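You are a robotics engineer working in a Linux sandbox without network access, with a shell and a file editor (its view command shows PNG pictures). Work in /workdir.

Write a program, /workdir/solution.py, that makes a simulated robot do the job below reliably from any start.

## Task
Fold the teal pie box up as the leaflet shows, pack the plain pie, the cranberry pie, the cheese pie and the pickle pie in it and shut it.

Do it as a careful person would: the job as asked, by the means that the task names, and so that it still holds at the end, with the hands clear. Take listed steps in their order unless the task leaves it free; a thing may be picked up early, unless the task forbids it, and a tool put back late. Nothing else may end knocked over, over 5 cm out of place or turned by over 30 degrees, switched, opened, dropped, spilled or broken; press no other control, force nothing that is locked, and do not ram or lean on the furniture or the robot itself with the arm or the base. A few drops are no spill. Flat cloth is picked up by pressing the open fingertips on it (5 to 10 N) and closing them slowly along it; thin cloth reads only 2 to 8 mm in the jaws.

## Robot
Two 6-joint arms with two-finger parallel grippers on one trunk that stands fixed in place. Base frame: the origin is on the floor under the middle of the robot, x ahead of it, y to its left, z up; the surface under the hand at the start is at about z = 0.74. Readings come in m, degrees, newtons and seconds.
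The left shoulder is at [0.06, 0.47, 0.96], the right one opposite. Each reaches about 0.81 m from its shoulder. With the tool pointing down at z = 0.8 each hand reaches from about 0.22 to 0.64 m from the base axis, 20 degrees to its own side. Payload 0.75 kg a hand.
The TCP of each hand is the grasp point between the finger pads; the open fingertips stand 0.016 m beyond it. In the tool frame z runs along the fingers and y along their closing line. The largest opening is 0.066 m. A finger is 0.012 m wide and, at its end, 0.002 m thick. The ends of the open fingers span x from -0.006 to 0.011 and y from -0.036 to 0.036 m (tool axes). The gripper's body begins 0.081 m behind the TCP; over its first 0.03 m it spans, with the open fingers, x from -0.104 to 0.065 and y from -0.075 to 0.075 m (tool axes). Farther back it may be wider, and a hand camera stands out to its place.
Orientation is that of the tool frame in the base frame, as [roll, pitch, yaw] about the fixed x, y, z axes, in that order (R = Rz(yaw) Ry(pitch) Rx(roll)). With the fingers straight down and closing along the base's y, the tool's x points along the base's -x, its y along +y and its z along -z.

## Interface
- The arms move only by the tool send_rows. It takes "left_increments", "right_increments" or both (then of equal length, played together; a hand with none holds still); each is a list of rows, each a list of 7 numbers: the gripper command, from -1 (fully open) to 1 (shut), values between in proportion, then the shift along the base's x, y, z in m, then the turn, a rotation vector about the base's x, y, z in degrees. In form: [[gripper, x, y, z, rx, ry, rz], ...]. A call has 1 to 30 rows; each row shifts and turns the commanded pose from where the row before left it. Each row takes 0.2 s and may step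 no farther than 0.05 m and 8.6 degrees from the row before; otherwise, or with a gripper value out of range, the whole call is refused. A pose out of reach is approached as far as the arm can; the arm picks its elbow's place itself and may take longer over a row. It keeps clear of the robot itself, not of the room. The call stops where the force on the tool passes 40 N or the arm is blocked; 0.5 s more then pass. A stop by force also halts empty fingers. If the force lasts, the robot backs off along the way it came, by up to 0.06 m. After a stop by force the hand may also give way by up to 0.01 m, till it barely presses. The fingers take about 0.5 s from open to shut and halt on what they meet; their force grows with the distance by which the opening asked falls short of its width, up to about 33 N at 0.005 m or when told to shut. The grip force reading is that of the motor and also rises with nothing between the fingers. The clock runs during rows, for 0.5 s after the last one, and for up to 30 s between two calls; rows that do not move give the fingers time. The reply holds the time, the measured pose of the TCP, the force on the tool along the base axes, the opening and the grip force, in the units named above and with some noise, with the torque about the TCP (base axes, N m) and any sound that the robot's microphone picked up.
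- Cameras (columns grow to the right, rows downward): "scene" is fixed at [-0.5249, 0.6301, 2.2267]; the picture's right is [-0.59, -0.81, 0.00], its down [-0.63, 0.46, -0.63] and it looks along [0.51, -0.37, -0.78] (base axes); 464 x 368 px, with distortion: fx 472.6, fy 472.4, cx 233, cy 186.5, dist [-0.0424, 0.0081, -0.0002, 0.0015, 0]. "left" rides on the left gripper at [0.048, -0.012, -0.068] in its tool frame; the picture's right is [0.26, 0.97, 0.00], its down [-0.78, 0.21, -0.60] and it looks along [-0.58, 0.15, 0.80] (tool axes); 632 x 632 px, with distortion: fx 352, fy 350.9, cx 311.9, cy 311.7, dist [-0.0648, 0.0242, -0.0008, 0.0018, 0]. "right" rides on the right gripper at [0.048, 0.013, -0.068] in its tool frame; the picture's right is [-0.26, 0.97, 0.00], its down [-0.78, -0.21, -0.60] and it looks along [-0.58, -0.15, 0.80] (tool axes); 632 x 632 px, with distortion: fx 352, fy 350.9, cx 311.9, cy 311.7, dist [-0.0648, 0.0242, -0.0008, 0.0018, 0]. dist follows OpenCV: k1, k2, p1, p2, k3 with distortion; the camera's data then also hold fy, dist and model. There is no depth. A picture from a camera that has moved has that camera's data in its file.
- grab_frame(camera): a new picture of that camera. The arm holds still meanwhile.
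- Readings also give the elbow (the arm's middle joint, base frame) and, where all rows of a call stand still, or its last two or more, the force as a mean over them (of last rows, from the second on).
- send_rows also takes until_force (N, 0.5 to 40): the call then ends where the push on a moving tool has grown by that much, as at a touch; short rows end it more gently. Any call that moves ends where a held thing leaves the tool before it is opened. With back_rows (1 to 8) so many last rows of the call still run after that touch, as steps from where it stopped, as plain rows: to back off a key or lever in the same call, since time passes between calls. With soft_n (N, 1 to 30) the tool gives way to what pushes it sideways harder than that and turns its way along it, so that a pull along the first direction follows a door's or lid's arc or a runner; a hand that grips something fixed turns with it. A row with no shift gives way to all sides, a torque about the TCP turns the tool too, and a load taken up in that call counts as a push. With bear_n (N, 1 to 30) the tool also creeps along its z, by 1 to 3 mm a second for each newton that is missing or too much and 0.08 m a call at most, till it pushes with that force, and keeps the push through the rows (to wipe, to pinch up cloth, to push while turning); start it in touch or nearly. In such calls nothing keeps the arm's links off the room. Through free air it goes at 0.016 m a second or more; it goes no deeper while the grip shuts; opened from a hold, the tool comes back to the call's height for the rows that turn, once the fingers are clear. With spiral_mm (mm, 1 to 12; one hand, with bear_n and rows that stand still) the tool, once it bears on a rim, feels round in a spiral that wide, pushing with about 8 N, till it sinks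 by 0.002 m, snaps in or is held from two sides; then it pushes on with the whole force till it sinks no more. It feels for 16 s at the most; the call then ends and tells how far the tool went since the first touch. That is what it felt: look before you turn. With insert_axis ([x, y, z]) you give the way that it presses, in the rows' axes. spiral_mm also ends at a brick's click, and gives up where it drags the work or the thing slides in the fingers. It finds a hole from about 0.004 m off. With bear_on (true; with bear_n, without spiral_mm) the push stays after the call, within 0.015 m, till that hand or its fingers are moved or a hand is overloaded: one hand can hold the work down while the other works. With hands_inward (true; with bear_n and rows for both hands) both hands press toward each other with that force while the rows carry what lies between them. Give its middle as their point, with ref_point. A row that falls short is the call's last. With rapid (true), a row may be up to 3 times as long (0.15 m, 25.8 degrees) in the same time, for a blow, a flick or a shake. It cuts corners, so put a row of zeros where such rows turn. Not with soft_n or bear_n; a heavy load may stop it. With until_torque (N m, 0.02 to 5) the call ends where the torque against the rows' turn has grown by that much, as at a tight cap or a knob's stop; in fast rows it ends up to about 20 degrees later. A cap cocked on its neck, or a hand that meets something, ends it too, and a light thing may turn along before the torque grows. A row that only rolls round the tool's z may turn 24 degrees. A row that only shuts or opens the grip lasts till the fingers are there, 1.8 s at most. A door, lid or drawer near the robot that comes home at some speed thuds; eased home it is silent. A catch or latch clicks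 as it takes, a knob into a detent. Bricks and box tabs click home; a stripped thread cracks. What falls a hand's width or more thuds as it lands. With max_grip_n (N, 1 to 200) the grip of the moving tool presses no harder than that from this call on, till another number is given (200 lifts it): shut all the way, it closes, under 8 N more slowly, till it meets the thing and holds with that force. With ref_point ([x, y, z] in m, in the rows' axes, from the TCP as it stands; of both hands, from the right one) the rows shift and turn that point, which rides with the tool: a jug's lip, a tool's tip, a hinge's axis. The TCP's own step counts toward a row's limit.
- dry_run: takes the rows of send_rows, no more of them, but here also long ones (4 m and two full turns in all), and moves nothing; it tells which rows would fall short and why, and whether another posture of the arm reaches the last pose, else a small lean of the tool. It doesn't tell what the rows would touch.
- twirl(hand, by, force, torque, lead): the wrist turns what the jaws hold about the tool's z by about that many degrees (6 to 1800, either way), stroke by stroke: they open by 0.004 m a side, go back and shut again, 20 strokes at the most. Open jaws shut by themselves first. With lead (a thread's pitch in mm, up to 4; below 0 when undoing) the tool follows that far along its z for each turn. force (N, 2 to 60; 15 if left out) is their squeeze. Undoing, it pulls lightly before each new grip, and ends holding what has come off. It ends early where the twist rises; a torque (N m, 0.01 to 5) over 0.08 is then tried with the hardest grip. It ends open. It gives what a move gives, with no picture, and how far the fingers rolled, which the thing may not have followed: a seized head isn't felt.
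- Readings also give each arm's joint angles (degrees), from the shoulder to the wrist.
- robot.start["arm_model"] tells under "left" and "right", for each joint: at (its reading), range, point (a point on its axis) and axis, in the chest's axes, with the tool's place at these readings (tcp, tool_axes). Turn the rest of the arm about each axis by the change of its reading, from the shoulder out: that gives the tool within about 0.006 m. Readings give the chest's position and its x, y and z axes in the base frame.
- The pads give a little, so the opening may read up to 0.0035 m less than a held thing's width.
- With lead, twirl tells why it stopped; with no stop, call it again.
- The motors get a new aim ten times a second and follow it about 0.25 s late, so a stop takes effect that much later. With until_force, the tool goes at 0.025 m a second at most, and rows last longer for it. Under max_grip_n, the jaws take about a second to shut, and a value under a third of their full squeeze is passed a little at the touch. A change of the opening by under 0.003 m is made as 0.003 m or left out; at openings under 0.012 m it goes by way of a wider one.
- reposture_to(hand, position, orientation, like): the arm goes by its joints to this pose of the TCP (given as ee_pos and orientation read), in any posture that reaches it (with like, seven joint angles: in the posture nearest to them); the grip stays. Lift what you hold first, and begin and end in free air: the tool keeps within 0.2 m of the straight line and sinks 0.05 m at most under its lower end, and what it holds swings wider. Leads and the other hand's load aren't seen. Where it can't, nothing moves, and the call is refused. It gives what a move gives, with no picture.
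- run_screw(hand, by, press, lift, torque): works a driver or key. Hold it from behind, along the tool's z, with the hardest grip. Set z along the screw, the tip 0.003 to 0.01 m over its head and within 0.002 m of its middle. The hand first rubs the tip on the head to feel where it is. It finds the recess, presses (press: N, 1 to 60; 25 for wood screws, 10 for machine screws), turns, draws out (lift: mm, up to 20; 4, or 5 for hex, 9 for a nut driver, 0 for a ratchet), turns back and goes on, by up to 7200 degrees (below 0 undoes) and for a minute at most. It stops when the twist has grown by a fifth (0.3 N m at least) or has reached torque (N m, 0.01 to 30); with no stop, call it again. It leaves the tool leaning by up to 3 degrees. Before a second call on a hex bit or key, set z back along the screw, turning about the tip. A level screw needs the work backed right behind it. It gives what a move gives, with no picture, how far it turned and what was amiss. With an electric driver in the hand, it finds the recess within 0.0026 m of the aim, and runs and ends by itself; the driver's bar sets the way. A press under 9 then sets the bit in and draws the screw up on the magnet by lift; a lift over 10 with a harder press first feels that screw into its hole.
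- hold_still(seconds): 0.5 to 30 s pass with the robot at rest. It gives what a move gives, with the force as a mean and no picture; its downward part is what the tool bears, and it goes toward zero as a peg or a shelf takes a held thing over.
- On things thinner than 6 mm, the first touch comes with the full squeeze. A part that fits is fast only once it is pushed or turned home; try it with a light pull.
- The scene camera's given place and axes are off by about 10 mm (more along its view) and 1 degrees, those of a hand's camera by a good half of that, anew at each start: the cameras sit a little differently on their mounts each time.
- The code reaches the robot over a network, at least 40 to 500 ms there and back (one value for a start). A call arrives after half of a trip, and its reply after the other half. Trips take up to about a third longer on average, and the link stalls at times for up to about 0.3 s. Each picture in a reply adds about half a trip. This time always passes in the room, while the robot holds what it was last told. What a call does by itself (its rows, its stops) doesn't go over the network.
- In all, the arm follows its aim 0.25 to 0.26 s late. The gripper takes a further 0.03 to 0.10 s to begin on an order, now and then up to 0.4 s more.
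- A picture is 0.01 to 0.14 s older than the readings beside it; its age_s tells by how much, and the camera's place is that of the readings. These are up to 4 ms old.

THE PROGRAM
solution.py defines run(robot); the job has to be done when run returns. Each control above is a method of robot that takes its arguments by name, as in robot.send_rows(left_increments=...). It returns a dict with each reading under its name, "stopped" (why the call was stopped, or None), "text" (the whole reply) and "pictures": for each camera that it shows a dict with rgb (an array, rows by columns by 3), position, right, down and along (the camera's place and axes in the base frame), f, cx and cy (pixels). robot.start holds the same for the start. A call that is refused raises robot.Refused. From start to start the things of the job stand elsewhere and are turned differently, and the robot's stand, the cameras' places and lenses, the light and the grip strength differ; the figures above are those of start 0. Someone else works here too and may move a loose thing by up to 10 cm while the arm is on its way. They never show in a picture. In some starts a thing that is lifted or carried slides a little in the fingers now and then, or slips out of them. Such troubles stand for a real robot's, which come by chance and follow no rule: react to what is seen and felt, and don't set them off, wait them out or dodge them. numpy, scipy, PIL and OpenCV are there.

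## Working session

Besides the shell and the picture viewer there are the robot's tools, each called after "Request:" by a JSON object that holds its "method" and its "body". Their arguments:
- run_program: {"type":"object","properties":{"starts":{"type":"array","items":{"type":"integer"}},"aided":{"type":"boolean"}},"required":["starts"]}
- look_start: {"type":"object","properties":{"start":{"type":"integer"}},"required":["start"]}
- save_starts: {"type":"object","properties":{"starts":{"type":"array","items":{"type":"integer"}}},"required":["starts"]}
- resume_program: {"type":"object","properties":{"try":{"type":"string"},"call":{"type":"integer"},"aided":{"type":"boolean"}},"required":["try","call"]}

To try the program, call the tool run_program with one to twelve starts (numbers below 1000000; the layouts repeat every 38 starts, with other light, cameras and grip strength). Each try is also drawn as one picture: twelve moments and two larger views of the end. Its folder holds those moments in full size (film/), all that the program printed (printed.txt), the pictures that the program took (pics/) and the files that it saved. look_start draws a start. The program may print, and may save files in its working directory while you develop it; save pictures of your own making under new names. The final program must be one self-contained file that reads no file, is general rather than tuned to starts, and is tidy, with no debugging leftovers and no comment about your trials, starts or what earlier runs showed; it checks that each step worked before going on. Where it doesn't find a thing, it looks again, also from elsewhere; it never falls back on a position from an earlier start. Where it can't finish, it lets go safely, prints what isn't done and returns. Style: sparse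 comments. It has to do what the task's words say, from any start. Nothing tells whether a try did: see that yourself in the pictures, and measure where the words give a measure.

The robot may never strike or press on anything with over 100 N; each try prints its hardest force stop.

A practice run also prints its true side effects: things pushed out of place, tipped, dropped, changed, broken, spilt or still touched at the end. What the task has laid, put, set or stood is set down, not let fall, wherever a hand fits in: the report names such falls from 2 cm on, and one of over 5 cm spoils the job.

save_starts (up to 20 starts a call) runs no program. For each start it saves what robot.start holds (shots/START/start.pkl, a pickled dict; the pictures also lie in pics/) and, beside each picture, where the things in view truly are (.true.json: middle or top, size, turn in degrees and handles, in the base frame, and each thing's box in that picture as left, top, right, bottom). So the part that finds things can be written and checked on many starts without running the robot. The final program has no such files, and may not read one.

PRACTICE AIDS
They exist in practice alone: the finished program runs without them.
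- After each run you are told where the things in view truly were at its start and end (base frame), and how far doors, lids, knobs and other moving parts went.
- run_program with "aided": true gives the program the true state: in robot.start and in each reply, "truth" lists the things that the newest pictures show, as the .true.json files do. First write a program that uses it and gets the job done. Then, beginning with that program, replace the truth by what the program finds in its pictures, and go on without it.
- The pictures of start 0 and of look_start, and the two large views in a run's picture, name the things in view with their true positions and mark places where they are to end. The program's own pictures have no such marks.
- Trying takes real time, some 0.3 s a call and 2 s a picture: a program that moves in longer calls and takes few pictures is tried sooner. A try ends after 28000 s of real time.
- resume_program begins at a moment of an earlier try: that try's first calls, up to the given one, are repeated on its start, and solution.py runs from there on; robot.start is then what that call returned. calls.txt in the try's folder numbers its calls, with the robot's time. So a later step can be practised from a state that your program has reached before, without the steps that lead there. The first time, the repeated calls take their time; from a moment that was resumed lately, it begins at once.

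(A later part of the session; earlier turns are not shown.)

```bash
cd /workdir; cat src/38_room.py src/40_rig.py
```

```text
# ---------------------------------------------------------------- keeping clear

def chains(hand, Q):
    """The frames of the joints and of the TCP for many sets of joint angles at once."""
    Q = np.atleast_2d(Q)
    T, frames = np.tile(pose(SHOULDER[hand]), (len(Q), 1, 1)), []
    for j, (link, axis) in enumerate(zip(LINKS, JOINT_AXES)):
        a, b = (0, 1) if axis[2] else (2, 0)
        step = np.tile(pose(link), (len(Q), 1, 1))
        step[:, a, a] = step[:, b, b] = cos(Q[:, j])
        step[:, b, a], step[:, a, b] = sin(Q[:, j]), -sin(Q[:, j])
        T = T @ step
        frames.append(T)
    return np.stack(frames + [T @ pose(Z * FLANGE_TO_TCP)], 1)


def inverses(hand, T):
    """Joint angles for many TCP poses at once."""
    w = T[..., :3, 3] - WRIST_TO_TCP * T[..., :3, 2] - SHOULDER[hand]
    bend = np.degrees(np.arccos(np.clip(((w * w).sum(-1) - UPPER_ARM ** 2 - FOREARM ** 2) / (2 * UPPER_ARM * FOREARM), -1, 1)))
    q1, q3 = atan(w[..., 1], w[..., 0]), bend + atan(59.55, 300)
    q2 = atan(np.hypot(w[..., 0], w[..., 1]), w[..., 2]) - atan(FOREARM * sin(bend), UPPER_ARM + FOREARM * cos(bend)) - atan(59.55, 300)
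    forearm = Rotation.from_euler("ZY", np.stack([q1, q2 + q3], -1).reshape(-1, 2), degrees=True).as_matrix()
    W = forearm.reshape(*q1.shape, 3, 3).swapaxes(-1, -2) @ T[..., :3, :3]
    return np.stack([q1, q2, q3, atan(W[..., 1, 2], W[..., 0, 2]), atan(np.hypot(W[..., 0, 2], W[..., 1, 2]), W[..., 2, 2]),
                     atan(W[..., 2, 1], -W[..., 2, 0])], -1)


def poses(p, R):
    T = np.zeros((*np.broadcast_shapes(p.shape[:-1], R.shape[:-2]), 4, 4))
    T[..., :3, :3], T[..., :3, 3], T[..., 3, 3] = R, p, 1
    return T


def ease(Q):
    """Degrees left before a joint limit, the stretched elbow or the straight wrist."""
    return np.minimum(Q - vec(-175, -104, 24, -150, 15, -170), vec(175, 70, 178, 150, 126, 170) - Q).min(-1)


def finger_hull(depths):
    return np.array([(x, y, TIP_Z - d) for d in depths for x in (-1.7 - 0.362 * d, 7.9 + 0.206 * d)
                     for y in (0, TIP_THICK + 0.425 * min(d, 63))])


HULL, FINE_HULL = finger_hull((0, 5, 11, 17, 24, 32, 41, 51, 63, 78)), finger_hull(np.arange(0, 60, 0.7))


def finger_points(opening, fingers=(-1, 1), hull=HULL):
    """Points on the fingers' edges, in the tool frame."""
    return np.vstack([(hull + Y * opening / 2) * [1, s, 1] for s in fingers])


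# frame, centre and radius of the balls that stand for the arm
BALLS = [(1, (0, 0, z), 42) for z in (0, 75, 150, 225, 300)] + [(2, (0, 0, z), 38) for z in (0, 55, 110, 165, 220, 260, 300)] + [
    (6, (0, 0, -165), 36), (6, (0, 0, -128), 38), (6, (-80, 0, -108), 26), (6, (-48, 0, -122), 24), (6, (44, 0, -98), 23),
    (6, (48, 0, -74), 12)] + [(6, (0, y, -101), 21) for y in (-57, -29, 0, 29, 57)] + [
    (6, (x, y, -86), 5) for x in (-14, 14) for y in (-73, 73)] + [
    (6, (x, y, -88), 5) for x in (-99, -65, 62) for y in (-18, 18)]
BALL_FRAME, BALL_CENTRE, BALL_RADIUS = (np.array(c) for c in zip(*BALLS))
ON_HAND, BULKY = BALL_FRAME == 6, np.flatnonzero(BALL_RADIUS > 20)[9:]
COARSE = np.r_[3:len(BALLS), len(BALLS) + np.flatnonzero(np.tile(np.isin(TIP_Z - HULL[:, 2], (0, 24, 51, 78)), 2))]


def body(hand, Q, opening):
    """Centres and radii of the balls and finger points for each set of true joint angles."""
    tips = finger_points(opening)
    F = chains(hand, Q)[:, np.r_[BALL_FRAME, [6] * len(tips)]]
    return np.einsum("nkij,kj->nki", F[..., :3, :3], np.vstack([BALL_CENTRE, tips])) + F[..., :3, 3], \
        np.r_[BALL_RADIUS, np.zeros(len(tips))]


def block(T, low, high):
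    """An obstacle: a box between two corners in the frame T."""
    low, high = vec(*low), vec(*high)
    return inv(T @ pose((low + high) / 2)), (high - low) / 2


def panel_blocks(carton, skip=()):
    return [block(T, (*outline.min(0), -CARD / 2), (*outline.max(0), CARD / 2))
            for (name, T), outline in zip(carton.frames().items(), OUTLINES) if name not in skip and name[:3] != "tab"]


def pie_block(top):
    """An upright cylinder."""
    return pose(Z * PIE_HEIGHT / 2 - top), vec(PIE_RADIUS, PIE_HEIGHT / 2)


def gap_to_blocks(P, radius, blocks):
    gap = np.full(P.shape[:-1], np.inf)
    for T, half in blocks:
        p = np.abs(apply(T, P))
        d = (p if len(half) == 3 else np.stack([np.hypot(p[..., 0], p[..., 1]), p[..., 2]], -1)) - half
        gap = np.minimum(gap, np.linalg.norm(np.maximum(d, 0), axis=-1) + np.minimum(d.max(-1), 0))
    return gap - radius


def gap_between(P, radius, others, other_radius):
    d2 = (P * P).sum(-1)[..., None] + (others * others).sum(-1) - 2 * P @ others.T
    return (np.sqrt(np.maximum(d2, 0)) - other_radius).min(-1) - radius


PLATFORM = block(np.eye(4), (-400, -700, 0), (177, 700, 840))
# ---------------------------------------------------------------- the arms

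FRICTION, LOAD_FRICTION = vec(0.15, 0.21, 0.26, 0.2, 0.17, 0.18), vec(0, 0.08, 0.065, 0, 0, 0)
SAG = vec(0, 0.146, 0.143, 0.6, 0.4, 0)
STIFFNESS = vec(1.05, 6.0, 4.5, 0.8, 1.4, 0.4)  # N m a degree
NO_FORCE = np.zeros(3)
ROUND = np.array([(cos(a), sin(a), 0) for a in range(0, 360, 30)])
MASSES = ((1, vec(20, 0, 200), 0.8), (2, vec(0, 0, 120), 0.4), (3, vec(0, 0, 60), 0.4), (4, vec(0, 0, 50), 0.2),
          (5, vec(-10, 0, -10), 0.6))
ARM_SD = np.r_[1.0, 1.0, 1.0, 2.5, 2.5, 2.5, 0.12, 0.2, 0.4, 0.4]


def gravity_torque(hand, q):
    """What the arm's weight puts on joints 2 to 5, in N m."""
    frames = chain(hand, q)
    torque = np.zeros(6)
    for link, centre, mass in MASSES:
        p = apply(frames[link], centre)
        for j in range(1, link + 1):
            r, axis = p - frames[j][:3, 3], frames[j][:3, :3] @ JOINT_AXES[j]
            torque[j] += mass * 9.81e-3 * (r[0] * axis[1] - r[1] * axis[0])
    return torque[1:5]


def lead(hand, q, lean):
    """How far the command has to be ahead of the joints, given the way (-1 to 1) each one last moved."""
    load = np.r_[0, gravity_torque(hand, q), 0]
    return lean * (FRICTION + LOAD_FRICTION * np.abs(load)) - SAG * load


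def joint_error(errors, torque):
    return errors[:6] + np.r_[0, errors[6:] * torque, 0]


def strain_of(hand, q, point, push):
    """How far the joints yield when a point of the tool gives a push."""
    lever = forward(hand, q)[:3, :3] @ point
    return jacobian(hand, q).T @ np.r_[push, np.cross(lever, push)] / 1000 / STIFFNESS


def fingertip(opening, finger=0):
    """The end of a finger's pad (finger 1 or -1) or the point midway between the two (0), in the tool frame."""
    return vec(TIP_X, finger * opening / 2, TIP_Z)


class Arm:
    """One arm: its readings, its command and what is known of its errors. Poses are true ones unless called read."""

    def __init__(self, hand, reply):
        self.hand = hand
        self.errors, self.mount, self.finger = np.zeros(10), NOMINAL_MOUNT[hand], 0
        self.update(reply)
        self.aimed, self.lean, self.strain, self.grip, self.push = self.joints, np.zeros(6), np.zeros(6), MAX_OPEN, NO_FORCE
        self.command = self.joints + 0.75 * lead(hand, self.joints, 0)

    def update(self, reply):
        h = self.hand
        self.read = pose(np.asarray(reply[h + "_ee_pos"]) * 1000,
                         Rotation.from_euler("xyz", reply[h + "_orientation"], degrees=True).as_matrix())
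        self.joints = inverse(h, self.read, np.delete(reply[h + "_joint angles"], 2) * JOINT_SIGN[h])
        self.opening = reply[h + "_grip_width"] * 1000
        self.force = np.asarray(reply[h + "_force"], float)

    def error_at(self, q):
        return joint_error(self.errors, gravity_torque(self.hand, q))

    def pose_at(self, q):
        return forward(self.hand, q + self.error_at(q))

    def joints_for(self, T, near=None):
        q = inverse(self.hand, T, near)
        return q - self.error_at(q)

    @property
    def T(self):
        return self.pose_at(self.joints)

    @property
    def goal(self):
        return self.pose_at(self.aimed)

    def tip(self, finger=0):
        return apply(self.T, fingertip(self.opening, finger))

    @property
    def lag(self):
        """How far the working fingertip is short of where it was sent."""
        return apply(self.goal - self.T, fingertip(self.grip, self.finger))

    def cover(self, view, own):
        """Marks what this arm hides in a picture."""
        for finger in (-1, 1):
            view.hide(apply(self.T, finger_points(self.opening, (finger,))), 5 if own else 9)
        if not own:
            centres, radii = body(self.hand, self.joints + self.error_at(self.joints), self.opening)
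            for centre, radius in zip(centres[0, :len(BALLS)], radii):
                view.hide(centre + (radius + 4) * ROUND @ view.T[:3, :3].T, 3)

    def give(self, way):
        """How many mm the fingertip yields in a direction for each newton along it."""
        strain = strain_of(self.hand, self.joints, fingertip(self.grip, self.finger), way)
        return 1000 * np.radians(strain @ (strain * STIFFNESS))

    def row(self, q, grip, push):
        """The next row towards joint angles q, leading each joint by its friction, its sag and the push it is to give."""
        strain = strain_of(self.hand, q, fingertip(grip, self.finger), push)
        self.lean = np.clip(self.lean + (q - self.aimed + 0.25 * (strain - self.strain)) / 0.06, -1, 1)
        A = forward(self.hand, self.command)
        self.aimed, self.grip, self.push, self.strain = q, grip, push, strain
        self.command = q + lead(self.hand, q, self.lean) + strain
        B = forward(self.hand, self.command)
        return [float(v) for v in (np.clip(1 - 2 * grip / MAX_OPEN, -1, 1), *(B[:3, 3] - A[:3, 3]) / 1000,
                                   *rotvec(B[:3, :3] @ A[:3, :3].T))]

    def recount(self):
        """In free air: takes what is believed of the command from where the joints came to rest."""
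        self.aimed, self.strain = self.joints, np.zeros(6)
        self.command = self.joints + lead(self.hand, self.joints, self.lean)


class Rig:
    """Both arms and the cameras."""

    def __init__(self, robot):
        self.robot = robot
        self.arms = {h: Arm(h, robot.start) for h in HANDS}
        self.heard, self.last_views = "", {}

    def __getitem__(self, hand):
        return self.arms[hand]

    def take(self, reply):
        for arm in self.arms.values():
            arm.update(reply)
        self.heard += " ".join(line for line in reply["text"].splitlines() if "sound" in line or "heard" in line)
        if reply["stopped"]:
            for arm in self.arms.values():
                arm.lean, arm.push = np.zeros(6), NO_FORCE
                arm.recount()
        return reply["stopped"]

    def play(self, tracks, carrying=False, **options):
        """Plays lists of (joint angles, opening, push), one item a row, on one or both arms."""
        for hand, arm in self.arms.items():
            if hand not in tracks and arm.lean.any() and not arm.push.any():
                arm.lean = np.zeros(6)
                tracks = tracks | {hand: [(arm.aimed, arm.grip, NO_FORCE)]}
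        count = max(map(len, tracks.values()))
        tracks = {h: t + t[-1:] * (count - len(t)) for h, t in tracks.items()}
        done = 0
        while done < count:
            rows, items = {h + "_increments": [] for h in tracks}, []
            while done < count and len(items) < 28:
                steps = [vec(*self[h].row(*t[done])) for h, t in tracks.items()]
                parts = min(int(max(max(np.linalg.norm(r[1:4]) / 0.04, np.linalg.norm(r[4:]) / 8) for r in steps)) + 1, 3)
                for listed, r in zip(rows.values(), steps):
                    listed += [np.r_[r[0], r[1:] / parts].tolist()] * parts
                items, done = items + [done] * parts, done + 1
            stopped = self.take(self.robot.send_rows(**rows, **options))
            if stopped and (carrying or "left the tool" not in stopped):
                raise Astray(stopped)
            row = re.search(r"row (\d+)", stopped or "")
            if row:
                done = items[min(max(int(row[1]) - 1, 1), len(items) - 1)] + (len(set(items)) == 1)

    def track(self, hand, stops, grip=None, step=6.0, turn=3.0, start=None):
        """Rows along straight lines through the stops, each a pose or a pose and a push (N)."""
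        arm = self[hand]
        grip = arm.grip if grip is None else grip
        q, _, F = start or (arm.aimed, grip, arm.push)
        A, track = arm.pose_at(q) @ pose(Z * TIP_Z), []
        for stop in stops:
            B, G = stop if isinstance(stop, tuple) else (stop, NO_FORCE)
            B = B @ pose(Z * TIP_Z)
            count = int(np.ceil(max(np.linalg.norm((B - A)[:3, 3]) / step, np.linalg.norm(rotvec(B @ inv(A))) / turn,
                                    np.linalg.norm(G - F) / 5, 1e-3)))
            for t in np.arange(1, count + 1) / count:
                q = arm.joints_for(blend(A, B, t) @ pose(-Z * TIP_Z), q)
                track.append((q, grip, F + (G - F) * t))
            A, F = B, G
        return track

    def swing(self, hand, stations, grip=None, step=4.0):
        """Rows along straight lines in joint space."""
        arm = self[hand]
        grip = arm.grip if grip is None else grip
        a, track = arm.aimed, []
        for b in stations:
            far = np.linalg.norm(forward(hand, b)[:3, 3] - forward(hand, a)[:3, 3])
            turn = np.linalg.norm(rotvec(forward(hand, b) @ inv(forward(hand, a))))
            count = int(np.ceil(max(np.abs((b - a) * [1.3, 1.3, 1, 0.7, 0.8, 0.7]).max(), far / 7, turn * 0.7, 1e-3) / step))
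            track += [(a + (b - a) * k / count, grip, NO_FORCE) for k in range(1, count + 1)]
            a = b
        before = track[-2][0] if len(track) > 1 else arm.aimed
        return track[:-1] + [(before + (a - before) * t, grip, NO_FORCE) for t in (0.6, 0.9, 1)]

    def move(self, hand, poses, grip=None, step=6.0, turn=3.0, **options):
        self.play({hand: self.track(hand, poses, grip, step, turn)}, **options)

    def grip(self, hand, opening, rows=2, **options):
        self.play({hand: [(self[hand].aimed, opening, self[hand].push)] * rows}, **options)

    def look(self, camera):
        view = View(self.robot.grab_frame(camera=camera)["pictures"][camera])
        if camera in HANDS:
            view.T = self[camera].T @ self[camera].mount
        for arm in self.arms.values():
            arm.cover(view, arm.hand == camera)
        self.last_views[camera] = view
        return view


def solve_arms(sightings, mounts, carton):
    """Joint errors, camera mounts and the blank's place that best explain the sightings (hand, joints, pose, covariance)."""
    floor = np.diag(vec(0.4, 0.4, 0.4, 0.07, 0.07, 0.07) ** 2)
    torques = [gravity_torque(h, q) for h, q, _, _ in sightings]
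    roots = [np.linalg.cholesky(np.linalg.inv(cov + floor)).T for _, _, _, cov in sightings]

    def parts(x):
        arms = {h: (x[16 * i:16 * i + 10], x[16 * i + 10:16 * i + 16]) for i, h in enumerate(HANDS)}
        return arms, pose(carton.T[:3, 3] + [x[32], x[33], 0], rot(Z * x[34]) @ carton.T[:3, :3])

    def misses(x):
        arms, B = parts(x)
        out = []
        for (h, q, relative, _), torque, root in zip(sightings, torques, roots):
            seen, told = B @ relative, forward(h, q + joint_error(arms[h][0], torque)) @ mounted(h, arms[h][1])
            out.append(root @ np.r_[seen[:3, 3] - told[:3, 3], rotvec(seen[:3, :3] @ told[:3, :3].T)])
        priors = [np.r_[arms[h][0] / ARM_SD, np.linalg.cholesky(mounts[h][1]).T @ (arms[h][1] - mounts[h][0])] for h in HANDS]
        return np.concatenate(out + priors + [x[32:] / 100])

    x = np.r_[np.zeros(10), mounts["left"][0], np.zeros(10), mounts["right"][0], 0, 0, 0]
    n = 6 * len(sightings)
    for attempt in range(6):
        r = misses(x)
        J = np.stack([(misses(x + 1e-3 * e) - r) / 1e-3 for e in np.eye(len(x))], 1)
        w = np.ones(len(r))
        if attempt > 1:
            w[:n] = np.repeat(1 / (1 + (r[:n].reshape(-1, 6) ** 2).sum(1) / 30), 6)
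        x -= np.linalg.solve(J.T @ (J * w[:, None]), J.T @ (w * r))
    arms, B = parts(x)
    return arms, Carton(B[0, 3], B[1, 3], atan(B[1, 0], B[0, 0])), np.linalg.norm(misses(x)[:n].reshape(-1, 6), axis=1)
```

```bash
cd /workdir; cat src/55_watch.py src/60_stroke.py
```

```text
# ---------------------------------------------------------------- keeping an eye on the carton

class Watcher(Cell):
    """Follows the carton's place and shape with the hands' cameras."""

    def __init__(self, robot):
        super().__init__(robot)
        self.wary = True

    def carton_view(self, view):
        for top in self.pies.values():
            if top[2] > PIE_TOP - 3 or np.linalg.norm((top - self.box.T[:3, 3])[:2]) < 90:
                view.hide(top + PIE_RIMS, 4)
        return view

    def observe(self, hand, view=None):
        """Corrects the carton's place from where the hand stands."""
        slack = {name: 2.5 for name, angle in self.box.angles.items() if abs(angle) > 1}
        box, _, info = fit_carton([self.carton_view(view or self.look(hand))], self.box, (1.0, 0.2), (8.0, 4.0), slack, WIDE_SEARCH)
        if info["hits"] > 25 and info["share"] > 0.4:
            self.box = box
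        elif info["free"] > 50 and self.wary:
            raise Astray("the carton is not where it was")

    def insight(self, hand, q, doubts):
        """How much a picture from the joint angles q would tell about each doubtful crease and about the carton's place."""
        arm, view = self[hand], copy.copy(self.last_views[hand])
        view.T, view.hidden = arm.pose_at(q) @ arm.mount, np.zeros_like(view.hidden)
        for finger in (-1, 1):
            view.hide(apply(arm.pose_at(q), finger_points(MAX_OPEN, (finger,))), 5)
        self[self.other(hand)].cover(view, False)
        frames = self.box.frames()
        P, u, n, owner, free = visible_edges(self.carton_view(view), view.T, np.array(list(frames.values())))
        told, weight = [], np.where(free, 1.0, 0.15)
        for crease in doubts:
            turn = frames[crease] @ about(vec(*PANELS[crease][1], 0), PANELS[crease][2]) @ inv(frames[crease])
            shift = ((view.project(apply(turn, P)) - u) * n).sum(1).clip(-1, 1)
            told.append((weight * shift ** 2)[owner == NAMES.index(crease)].sum())
        return np.array(told + [weight[~MOVED_BY[owner][:, [CREASES.index(c) for c in doubts]].any(1)].sum() / 10])

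    def inspect(self, hand, doubts, least=1):
        """Measures the carton from good viewpoints; doubts gives the range in which to seek the angle of each crease."""
        target = np.mean([self.box.point(name, *OUTLINES[NAMES.index(name)].mean(0)) for name in (*doubts, "floor")], 0)
        distance = 300 if {"lid", "flap"} & set(doubts) or not doubts else 240
        options = [(q, self.insight(hand, q, doubts))
                   for q in self.vantages(hand, target, distance, lambda sights: 3 * (sights[:, 2] + 0.8) ** 2, 12)]
        views, told, box, info = [], 0.5, self.box, {"share": 0}
        while options and len(views) < 3:
            q, gain = options.pop(int(np.argmax([np.log(told + gain).mean() - np.abs(q - self[hand].aimed).max() / 250
                                                 for q, gain in options])))
            self.go(hand, q, MAX_OPEN)
            views.append(self.carton_view(self.look(hand)))
            told = told + gain
            box, info = measure(views, self.box, doubts)
            if info["share"] < 0.5:
                box, info = max((box, info), measure(views, search_carton(views, self.box), doubts), key=lambda fit: fit[1]["hits"])
            if len(views) >= least and info["share"] > 0.6 and \
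                    all(info["crease_hits"][c] >= 8 and info["angle_sd"][c] < 2 for c in doubts):
                break
        if info["share"] < 0.45:
            raise Astray("the carton was not made out")
        self.box = box
# ---------------------------------------------------------------- planning strokes

# The tool's pose, its opening, the force it gives, the carton's shape and the way in which the pushed panel goes.
Stop = namedtuple("Stop", "T opening push box way", defaults=[Z])
Plan = namedtuple("Plan", "cost hand finger stops hold")  # stops(box) gives the stroke; hold is the other hand's pose on the box
HOLDS = np.array([rot(Z * spin) @ rot(Y * tilt) @ aim(-Z, X) for spin in range(0, 360, 15) for tilt in range(-48, 49, 12)])
HOLD_FORCE, ARMS_APART = 20.0, 20.0


def standing(R, opening, finger, p):
    """The tool's pose with the lowest corner of a finger (or, for 0, the point between the two) at p."""
    points = finger_points(opening, (finger,) if finger else (-1, 1)) @ R.T
    t = R @ (fingertip(opening, finger) - X * TIP_WIDTH / 2 * np.clip(5 * R[2, 0], -1, 1))
    return pose(p - vec(t[0], t[1], points[:, 2].min()), R)


def touching(box, name, u, v, R, opening, finger, gap=0.0):
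    """The tool's pose with a fingertip over the point (u, v) of a panel, so that the finger just meets its outer face."""
    F = box.frames()[name]
    T = pose(apply(F, vec(u, v, 0)) - R @ fingertip(opening, finger), R)
    P = apply(inv(F) @ T, finger_points(opening, (finger,) if finger else (-1, 1), FINE_HULL))
    lines = EDGE_LINES[NAMES.index(name)]
    over = (P[:, :2] @ lines[:, :2].T + lines[:, 2] < 0.3).all(1)
    return pose(-F[:3, 2] * (P[over, 2].max(initial=0) + CARD / 2 + gap)) @ T


def shifted(T, d):
    return pose(d) @ T


class Planner(Watcher):
    """Chooses how the hands stand for a stroke, and plays it."""

    def __init__(self, robot):
        super().__init__(robot)
        self.holding = {}

    def reachable(self, hand, points, cost, opening=0.0, finger=0, orientations=ORIENTATIONS):
        """(cost, orientation) for those tool orientations with which a fingertip gets to all the points."""
        R = orientations[np.isfinite(cost)]
        T = poses(np.array(points)[:, None] - R @ fingertip(opening, finger), R)
        room = ease(inverses(hand, T) - self[hand].errors[:6]).min(0)
        bulk = np.einsum("...ij,kj->...ki", T[..., :3, :3], BALL_CENTRE[ON_HAND]) + T[..., None, :3, 3]
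        free = gap_to_blocks(bulk, BALL_RADIUS[ON_HAND], self.fixtures).min((0, 2)) > 5
        cost = cost[np.isfinite(cost)] + 6 / np.maximum(room, 1)
        return [(k, r) for k, r, ok in zip(cost, R, free & (room > 2)) if ok]

    def joints_along(self, hand, stops):
        Q = inverses(hand, np.array([s.T for s in stops]))
        smooth = np.abs(np.diff(Q, axis=0)).max(initial=0) < 90
        return Q if smooth and ease(Q - self[hand].error_at(Q[len(Q) // 2])).min() > 2 else None

    def room_along(self, hand, Q, stops, touched):
        """The least gap, beyond what is needed, between the arm and all that it is not to touch on its way."""
        least, n = np.inf, len(BALLS) - 2
        for q, stop in zip(Q, stops):
            P, radius = body(hand, q, stop.opening)
            P, radius = P[0, 2:], radius[2:]
            least = min(least, gap_to_blocks(P, radius, self.fixtures).min() - 7, (P[:n, 2] - radius[:n]).min() - TABLE - 6,
                        gap_to_blocks(P[:n], radius[:n], panel_blocks(stop.box)).min() - 5,
                        gap_to_blocks(P[n:], 0, panel_blocks(stop.box, touched)).min() - 3)
            if least < 0:
                break
        return least

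    def hold_options(self, hand, spots):
        """Ways to press the carton on the table with both open fingertips, best first, as (cost, pose in the box frame)."""
        options = []
        for k, spot in spots:
            points = [self.box.at(*spot, CARD), self.box.at(*spot, 50)]
            options += [(c, inv(self.box.T) @ standing(R, MAX_OPEN, 0, points[0]))
                        for c, R in self.reachable(hand, points, k + 0.3 * (1 + HOLDS[:, 2, 2]), MAX_OPEN, 0, HOLDS)]
        options.sort(key=lambda o: o[0])
        now = self.holding.get(hand)
        if now is not None:
            options[:0] = [(k / 2, now) for k, spot in spots if np.linalg.norm(apply(now, fingertip(0))[:2] - spot) < 8][:1]
        return options

    def holder_for(self, hand, Q, stops, finger, holds):
        """The first of the holds (cost, pose, body) that keeps clear of the working arm and of the raised panels."""
        swept = [(body(hand, q, s.opening), 0) for q, s in zip(Q, stops)]
        swept += [(body(hand, q + strain_of(hand, q, fingertip(s.opening, finger), s.push), s.opening), 17)
                  for q, s in list(zip(Q, stops))[::2] if s.push.any()]
        P, r = np.array([p[0] for (p, _), _ in swept]), np.array([r - less for (_, r), less in swept])
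        radius, few = swept[0][0][1], np.linspace(0, len(Q) - 1, 4).astype(int)
        raised = list({T.round(1).tobytes(): (T, half) for s in stops for T, half in panel_blocks(s.box, s.box.lying())}.values())
        bodies = holds[2]
        index = np.flatnonzero(gap_between(bodies[:, BULKY], radius[BULKY], P[few][:, BULKY].reshape(-1, 3),
                                           r[few][:, BULKY].ravel()).min(1) > ARMS_APART)
        for chunk in np.array_split(index, len(index) // 25 + 1):
            chunk = chunk[gap_between(bodies[chunk][:, COARSE], radius[COARSE], P[:, COARSE].reshape(-1, 3),
                                      r[:, COARSE].ravel()).min(1, initial=np.inf) > ARMS_APART]
            chunk = chunk[gap_to_blocks(bodies[chunk], radius, raised).min(1, initial=np.inf) > 8]
            if len(chunk):
                return holds[0][chunk[0]], holds[1][chunk[0]]
        return None

    def choose(self, hand, options, touched, spots=None, tries=14, beat=np.inf):
        """The best of the strokes (cost, finger, stops) that fits, with a place for the other hand to hold the carton."""
        mate, n, holds, best, tried = self.other(hand), len(BALLS), None, None, []
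        for cost, finger, make in sorted(options, key=lambda o: o[0])[:8 * tries]:
            if cost >= beat or len(tried) >= tries:
                break
            stops = make(self.box)
            T = stops[len(stops) // 2].T
            if any(np.abs((T - other)[:3] / [0.2, 0.2, 0.2, 20]).max() < 1 for other in tried):
                continue
            Q = self.joints_along(hand, stops)
            room = -1 if Q is None else self.room_along(hand, Q, stops, touched)
            if room < 0:
                continue
            tried.append(T)
            cost, hold = cost + 2 / (room + 2) + 4 / max(ease(Q).min(), 2), None
            if spots:
                if holds is None:
                    found = self.hold_options(mate, spots)
                    if not found:
                        return None
                    bodies, radius = body(mate, inverses(mate, np.array([self.box.T @ T for _, T in found])), MAX_OPEN)
                    fits = np.flatnonzero((gap_to_blocks(bodies[:, 2:], radius[2:], self.fixtures).min(1) > 8) &
                                          ((bodies[:, :n, 2] - radius[:n]).min(1) > TABLE + 8))
                    holds = [found[i][0] for i in fits], [found[i][1] for i in fits], bodies[fits]
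                extra, hold = self.holder_for(hand, Q, stops, finger, holds) or (np.inf, None)
                cost += extra
            if cost < beat:
                best, beat = Plan(cost, hand, finger, make, hold), cost
        return best

    def best_of(self, groups):
        """The best plan over groups of (hand, options, touched, spots); None if there is none."""
        best = None
        for group in sorted((g for g in groups if g[1]), key=lambda g: min(o[0] for o in g[1])):
            best = self.choose(*group, beat=best.cost if best else np.inf) or best
        return best

    def let_go(self, hand):
        if self.holding.pop(hand, None) is not None:
            self.move(hand, [self[hand].T, shifted(self[hand].T, Z * 12), shifted(self[hand].T, Z * 45)], step=8)

    def arrange(self, goals):
        """Brings one or both hands to (pose, opening) through free air, getting the other arm out of the way if need be."""
        joints = {h: self[h].joints_for(T) for h, (T, _) in goals.items()}
        order = list(goals)
        if len(order) == 2 and self.clearance(order[0], joints[order[0]], blocks=[])[0] < 25:
            order.reverse()
        for hand in order:
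            mate = self.other(hand)
            if mate not in self.holding and self.clearance(hand, joints[hand], blocks=[], table=False)[0] < 4:
                self.park(mate)
            self.go(hand, joints[hand], goals[hand][1], margin=20)

    def press_down(self, hand, hold, force=HOLD_FORCE):
        T = self.box.T @ hold
        self[hand].finger = 0
        self.move(hand, [shifted(T, Z * 8), T, (T, -Z * force)], step=6)
        self.holding[hand] = hold

    def take_up(self, plan):
        """Sets the holding hand down and brings the working hand to the start of its stroke."""
        hand, mate, first = plan.hand, self.other(plan.hand), plan.stops(self.box)[0]
        self.let_go(hand)
        if plan.hold is None or plan.hold is not self.holding.get(mate):
            self.let_go(mate)
        if plan.hold is not None and mate not in self.holding:
            self.arrange({mate: (shifted(self.box.T @ plan.hold, Z * 45), MAX_OPEN), hand: (first.T, first.opening)})
            self.observe(mate)
            self.press_down(mate, plan.hold)
        else:
            self.arrange({hand: (first.T, first.opening)})
        self[hand].finger = plan.finger

    def stroke(self, hand, stops, step=5.0, turn=3.0, **options):
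        """Plays the stops, while a holding hand pushes back."""
        track, start = [], None
        for stop in stops:
            track += self.track(hand, [(stop.T, stop.push)], stop.opening, step, turn, start)
            start = track[-1]
        tracks, mate = {hand: track}, self[self.other(hand)]
        if mate.hand in self.holding:
            tracks[mate.hand] = [(mate.aimed, mate.grip, -Z * HOLD_FORCE - 0.6 * push * [1, 1, 0]) for _, _, push in track]
        self.play(tracks, **options)

    def drive(self, hand, stops, step=4.0, follow=False):
        """Pushes through the stops, aiming farther or less far as the finger lags or leads. False if it slipped off."""
        arm, extra, deeper = self[hand], 0.0, 0.0
        for stop in stops:
            across = unit(stop.push - (stop.push @ stop.way) * stop.way) * follow
            self.stroke(hand, [stop._replace(T=shifted(stop.T, extra * stop.way + deeper * across))], step=step)
            lag = arm.lag - extra * stop.way
            if lag @ stop.way < -22 or np.linalg.norm(lag) > 26:
                return False
            give = arm.give(stop.way)
            extra = np.clip(extra + 0.7 * lag @ stop.way, -give * max(stop.push @ stop.way, 0), min(7 * give + 4, 24))
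            deeper = np.clip(deeper - 0.8 * lag @ across, -4, 10)
        return True

    def pause(self, seconds):
        for part in np.diff(np.r_[np.arange(0, seconds, 30), seconds]):
            self.take(self.robot.hold_still(seconds=max(float(part), 0.5)))

    def back_off(self, hand):
        """Lets go of whatever the hand holds or touches and draws back along the fingers."""
        arm = self[hand]
        if hand in self.holding:
            self.let_go(hand)
        elif self.clearance(hand, arm.joints, arm.opening)[0] < 12:
            opening = min(arm.opening + 18, MAX_OPEN) if arm.opening > arm.grip + 1 else arm.grip
            self.stroke(hand, [Stop(arm.T, opening, NO_FORCE, None)] * 3 + [Stop(arm.T @ pose(-Z * 50), opening, NO_FORCE, None)])

    def leeway(self, box):
        """How far a carton lies within bounds: on the table, off the other things and, where it stands up, off the platform."""
        P = box.outline()
        return min(gap_to_blocks(P, 0, self.things + [pie_block(top) for top in self.pies.values()]).min() - 20,
                   P[P[:, 2] > TABLE + 20, 0].min(initial=np.inf) - 190, P[:, 0].min() - 60, box.T[0, 3] - self.table_edge - 75)

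    def places(self, spots):
        """Poses to which the carton may be slid, those nearest to one of the spots (x, y, yaw) first."""
        here, scale = vec(*self.box.T[:2, 3], self.box.yaw), vec(35, 60, 13)
        if cos(here[2]) < 0:
            spots = [(x, -y, 180 - yaw) for x, y, yaw in spots]
        grid = lattice(np.arange(280, 501, 15.0), np.arange(-200, 261, 20.0), np.arange(-32, 33, 8.0) + 180 * (cos(here[2]) < 0))

        def apart(a, b):
            return np.linalg.norm(np.c_[(a - b)[:, :2], wrap((a - b)[:, 2])] / scale, axis=1)

        tried, least = here[None], min(self.leeway(self.box), 0)
        for place in grid[np.argsort(np.min([apart(grid, spot) for spot in spots], 0) + 0.1 * apart(grid, here))]:
            box = self.box.moved(Carton(*place).T)
            if apart(tried, place).min() > 0.75 and self.leeway(box) >= 0 and \
                    all(self.leeway(box.moved(blend(self.box.T, box.T, t))) >= least - 8 for t in (0.25, 0.5, 0.75)):
                tried = np.vstack([tried, place])
                yield box

    def situate(self, planner, spots, good):
        """A plan for a stroke. Where the best one costs more than good, the carton is first slid to a better place."""
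        plan, here, better = planner(), self.box, []
        bar = plan.cost - 0.35 if plan else np.inf
        if plan is None or plan.cost > good + 0.35:
            for count, self.box in enumerate(list(islice(self.places(spots), 30))):
                trial = planner()
                if trial and trial.cost < bar:
                    better, bar = [self.box.T] + better, trial.cost
                if bar < good + 0.08 * count:
                    break
            self.box = here
        if any(self.slide_box(T) for T in better):
            plan = planner()
        if plan is None:
            raise Astray("no way to reach the carton")
        return plan

    def slide_box(self, target):
        """Drags the carton to a pose with two fingertips pressed on its floor. False if no hand can."""
        def stops(box, hold):
            shapes = [box.moved(blend(box.T, target, t)) for t in np.linspace(0, 1, 5)]
            force = -12 * Z + 3.6 * unit(target[:3, 3] - box.T[:3, 3])
            return [Stop(shifted(box.T @ hold, Z * 45), MAX_OPEN, NO_FORCE, box)] + \
                [Stop(b.T @ hold, MAX_OPEN, force, b) for b in shapes] + \
                [Stop(shifted(target @ hold, Z * 45), MAX_OPEN, NO_FORCE, shapes[-1])]

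        spots = [(np.hypot(x, y) / 100, vec(x, y)) for x in (-30, 0, 30) for y in (-40, 0, 40)]
        plan = self.best_of([(h, [(k, 0, lambda box, hold=hold: stops(box, hold)) for k, hold in self.hold_options(h, spots)],
                              self.box.lying(), None, 40) for h in HANDS])
        if plan is None:
            return False
        hand, mate = plan.hand, self.other(plan.hand)
        self.let_go(mate)
        self.park(mate)
        path = self.begin(plan)
        hold = inv(self.box.T) @ path[1].T
        self.press_down(hand, hold, 12)
        self.stroke(hand, path[1:-1], step=6, turn=1.5)
        for _ in range(2):
            self.stroke(hand, [path[-2]._replace(T=shifted(self[hand].goal, (path[-2].T - self[hand].T)[:3, 3] * [1, 1, 0]))])
        reached = self[hand].T @ inv(hold)
        self.box = self.box.moved(Carton(*reached[:2, 3], atan(reached[1, 0], reached[0, 0])).T)
        self.let_go(hand)
        self.inspect(hand, {})
        return True

    def begin(self, plan):
        """Gets ready for a stroke, looks where the carton is and returns the stops."""
        self.take_up(plan)
        self.observe(plan.hand)
        return plan.stops(self.box)
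```

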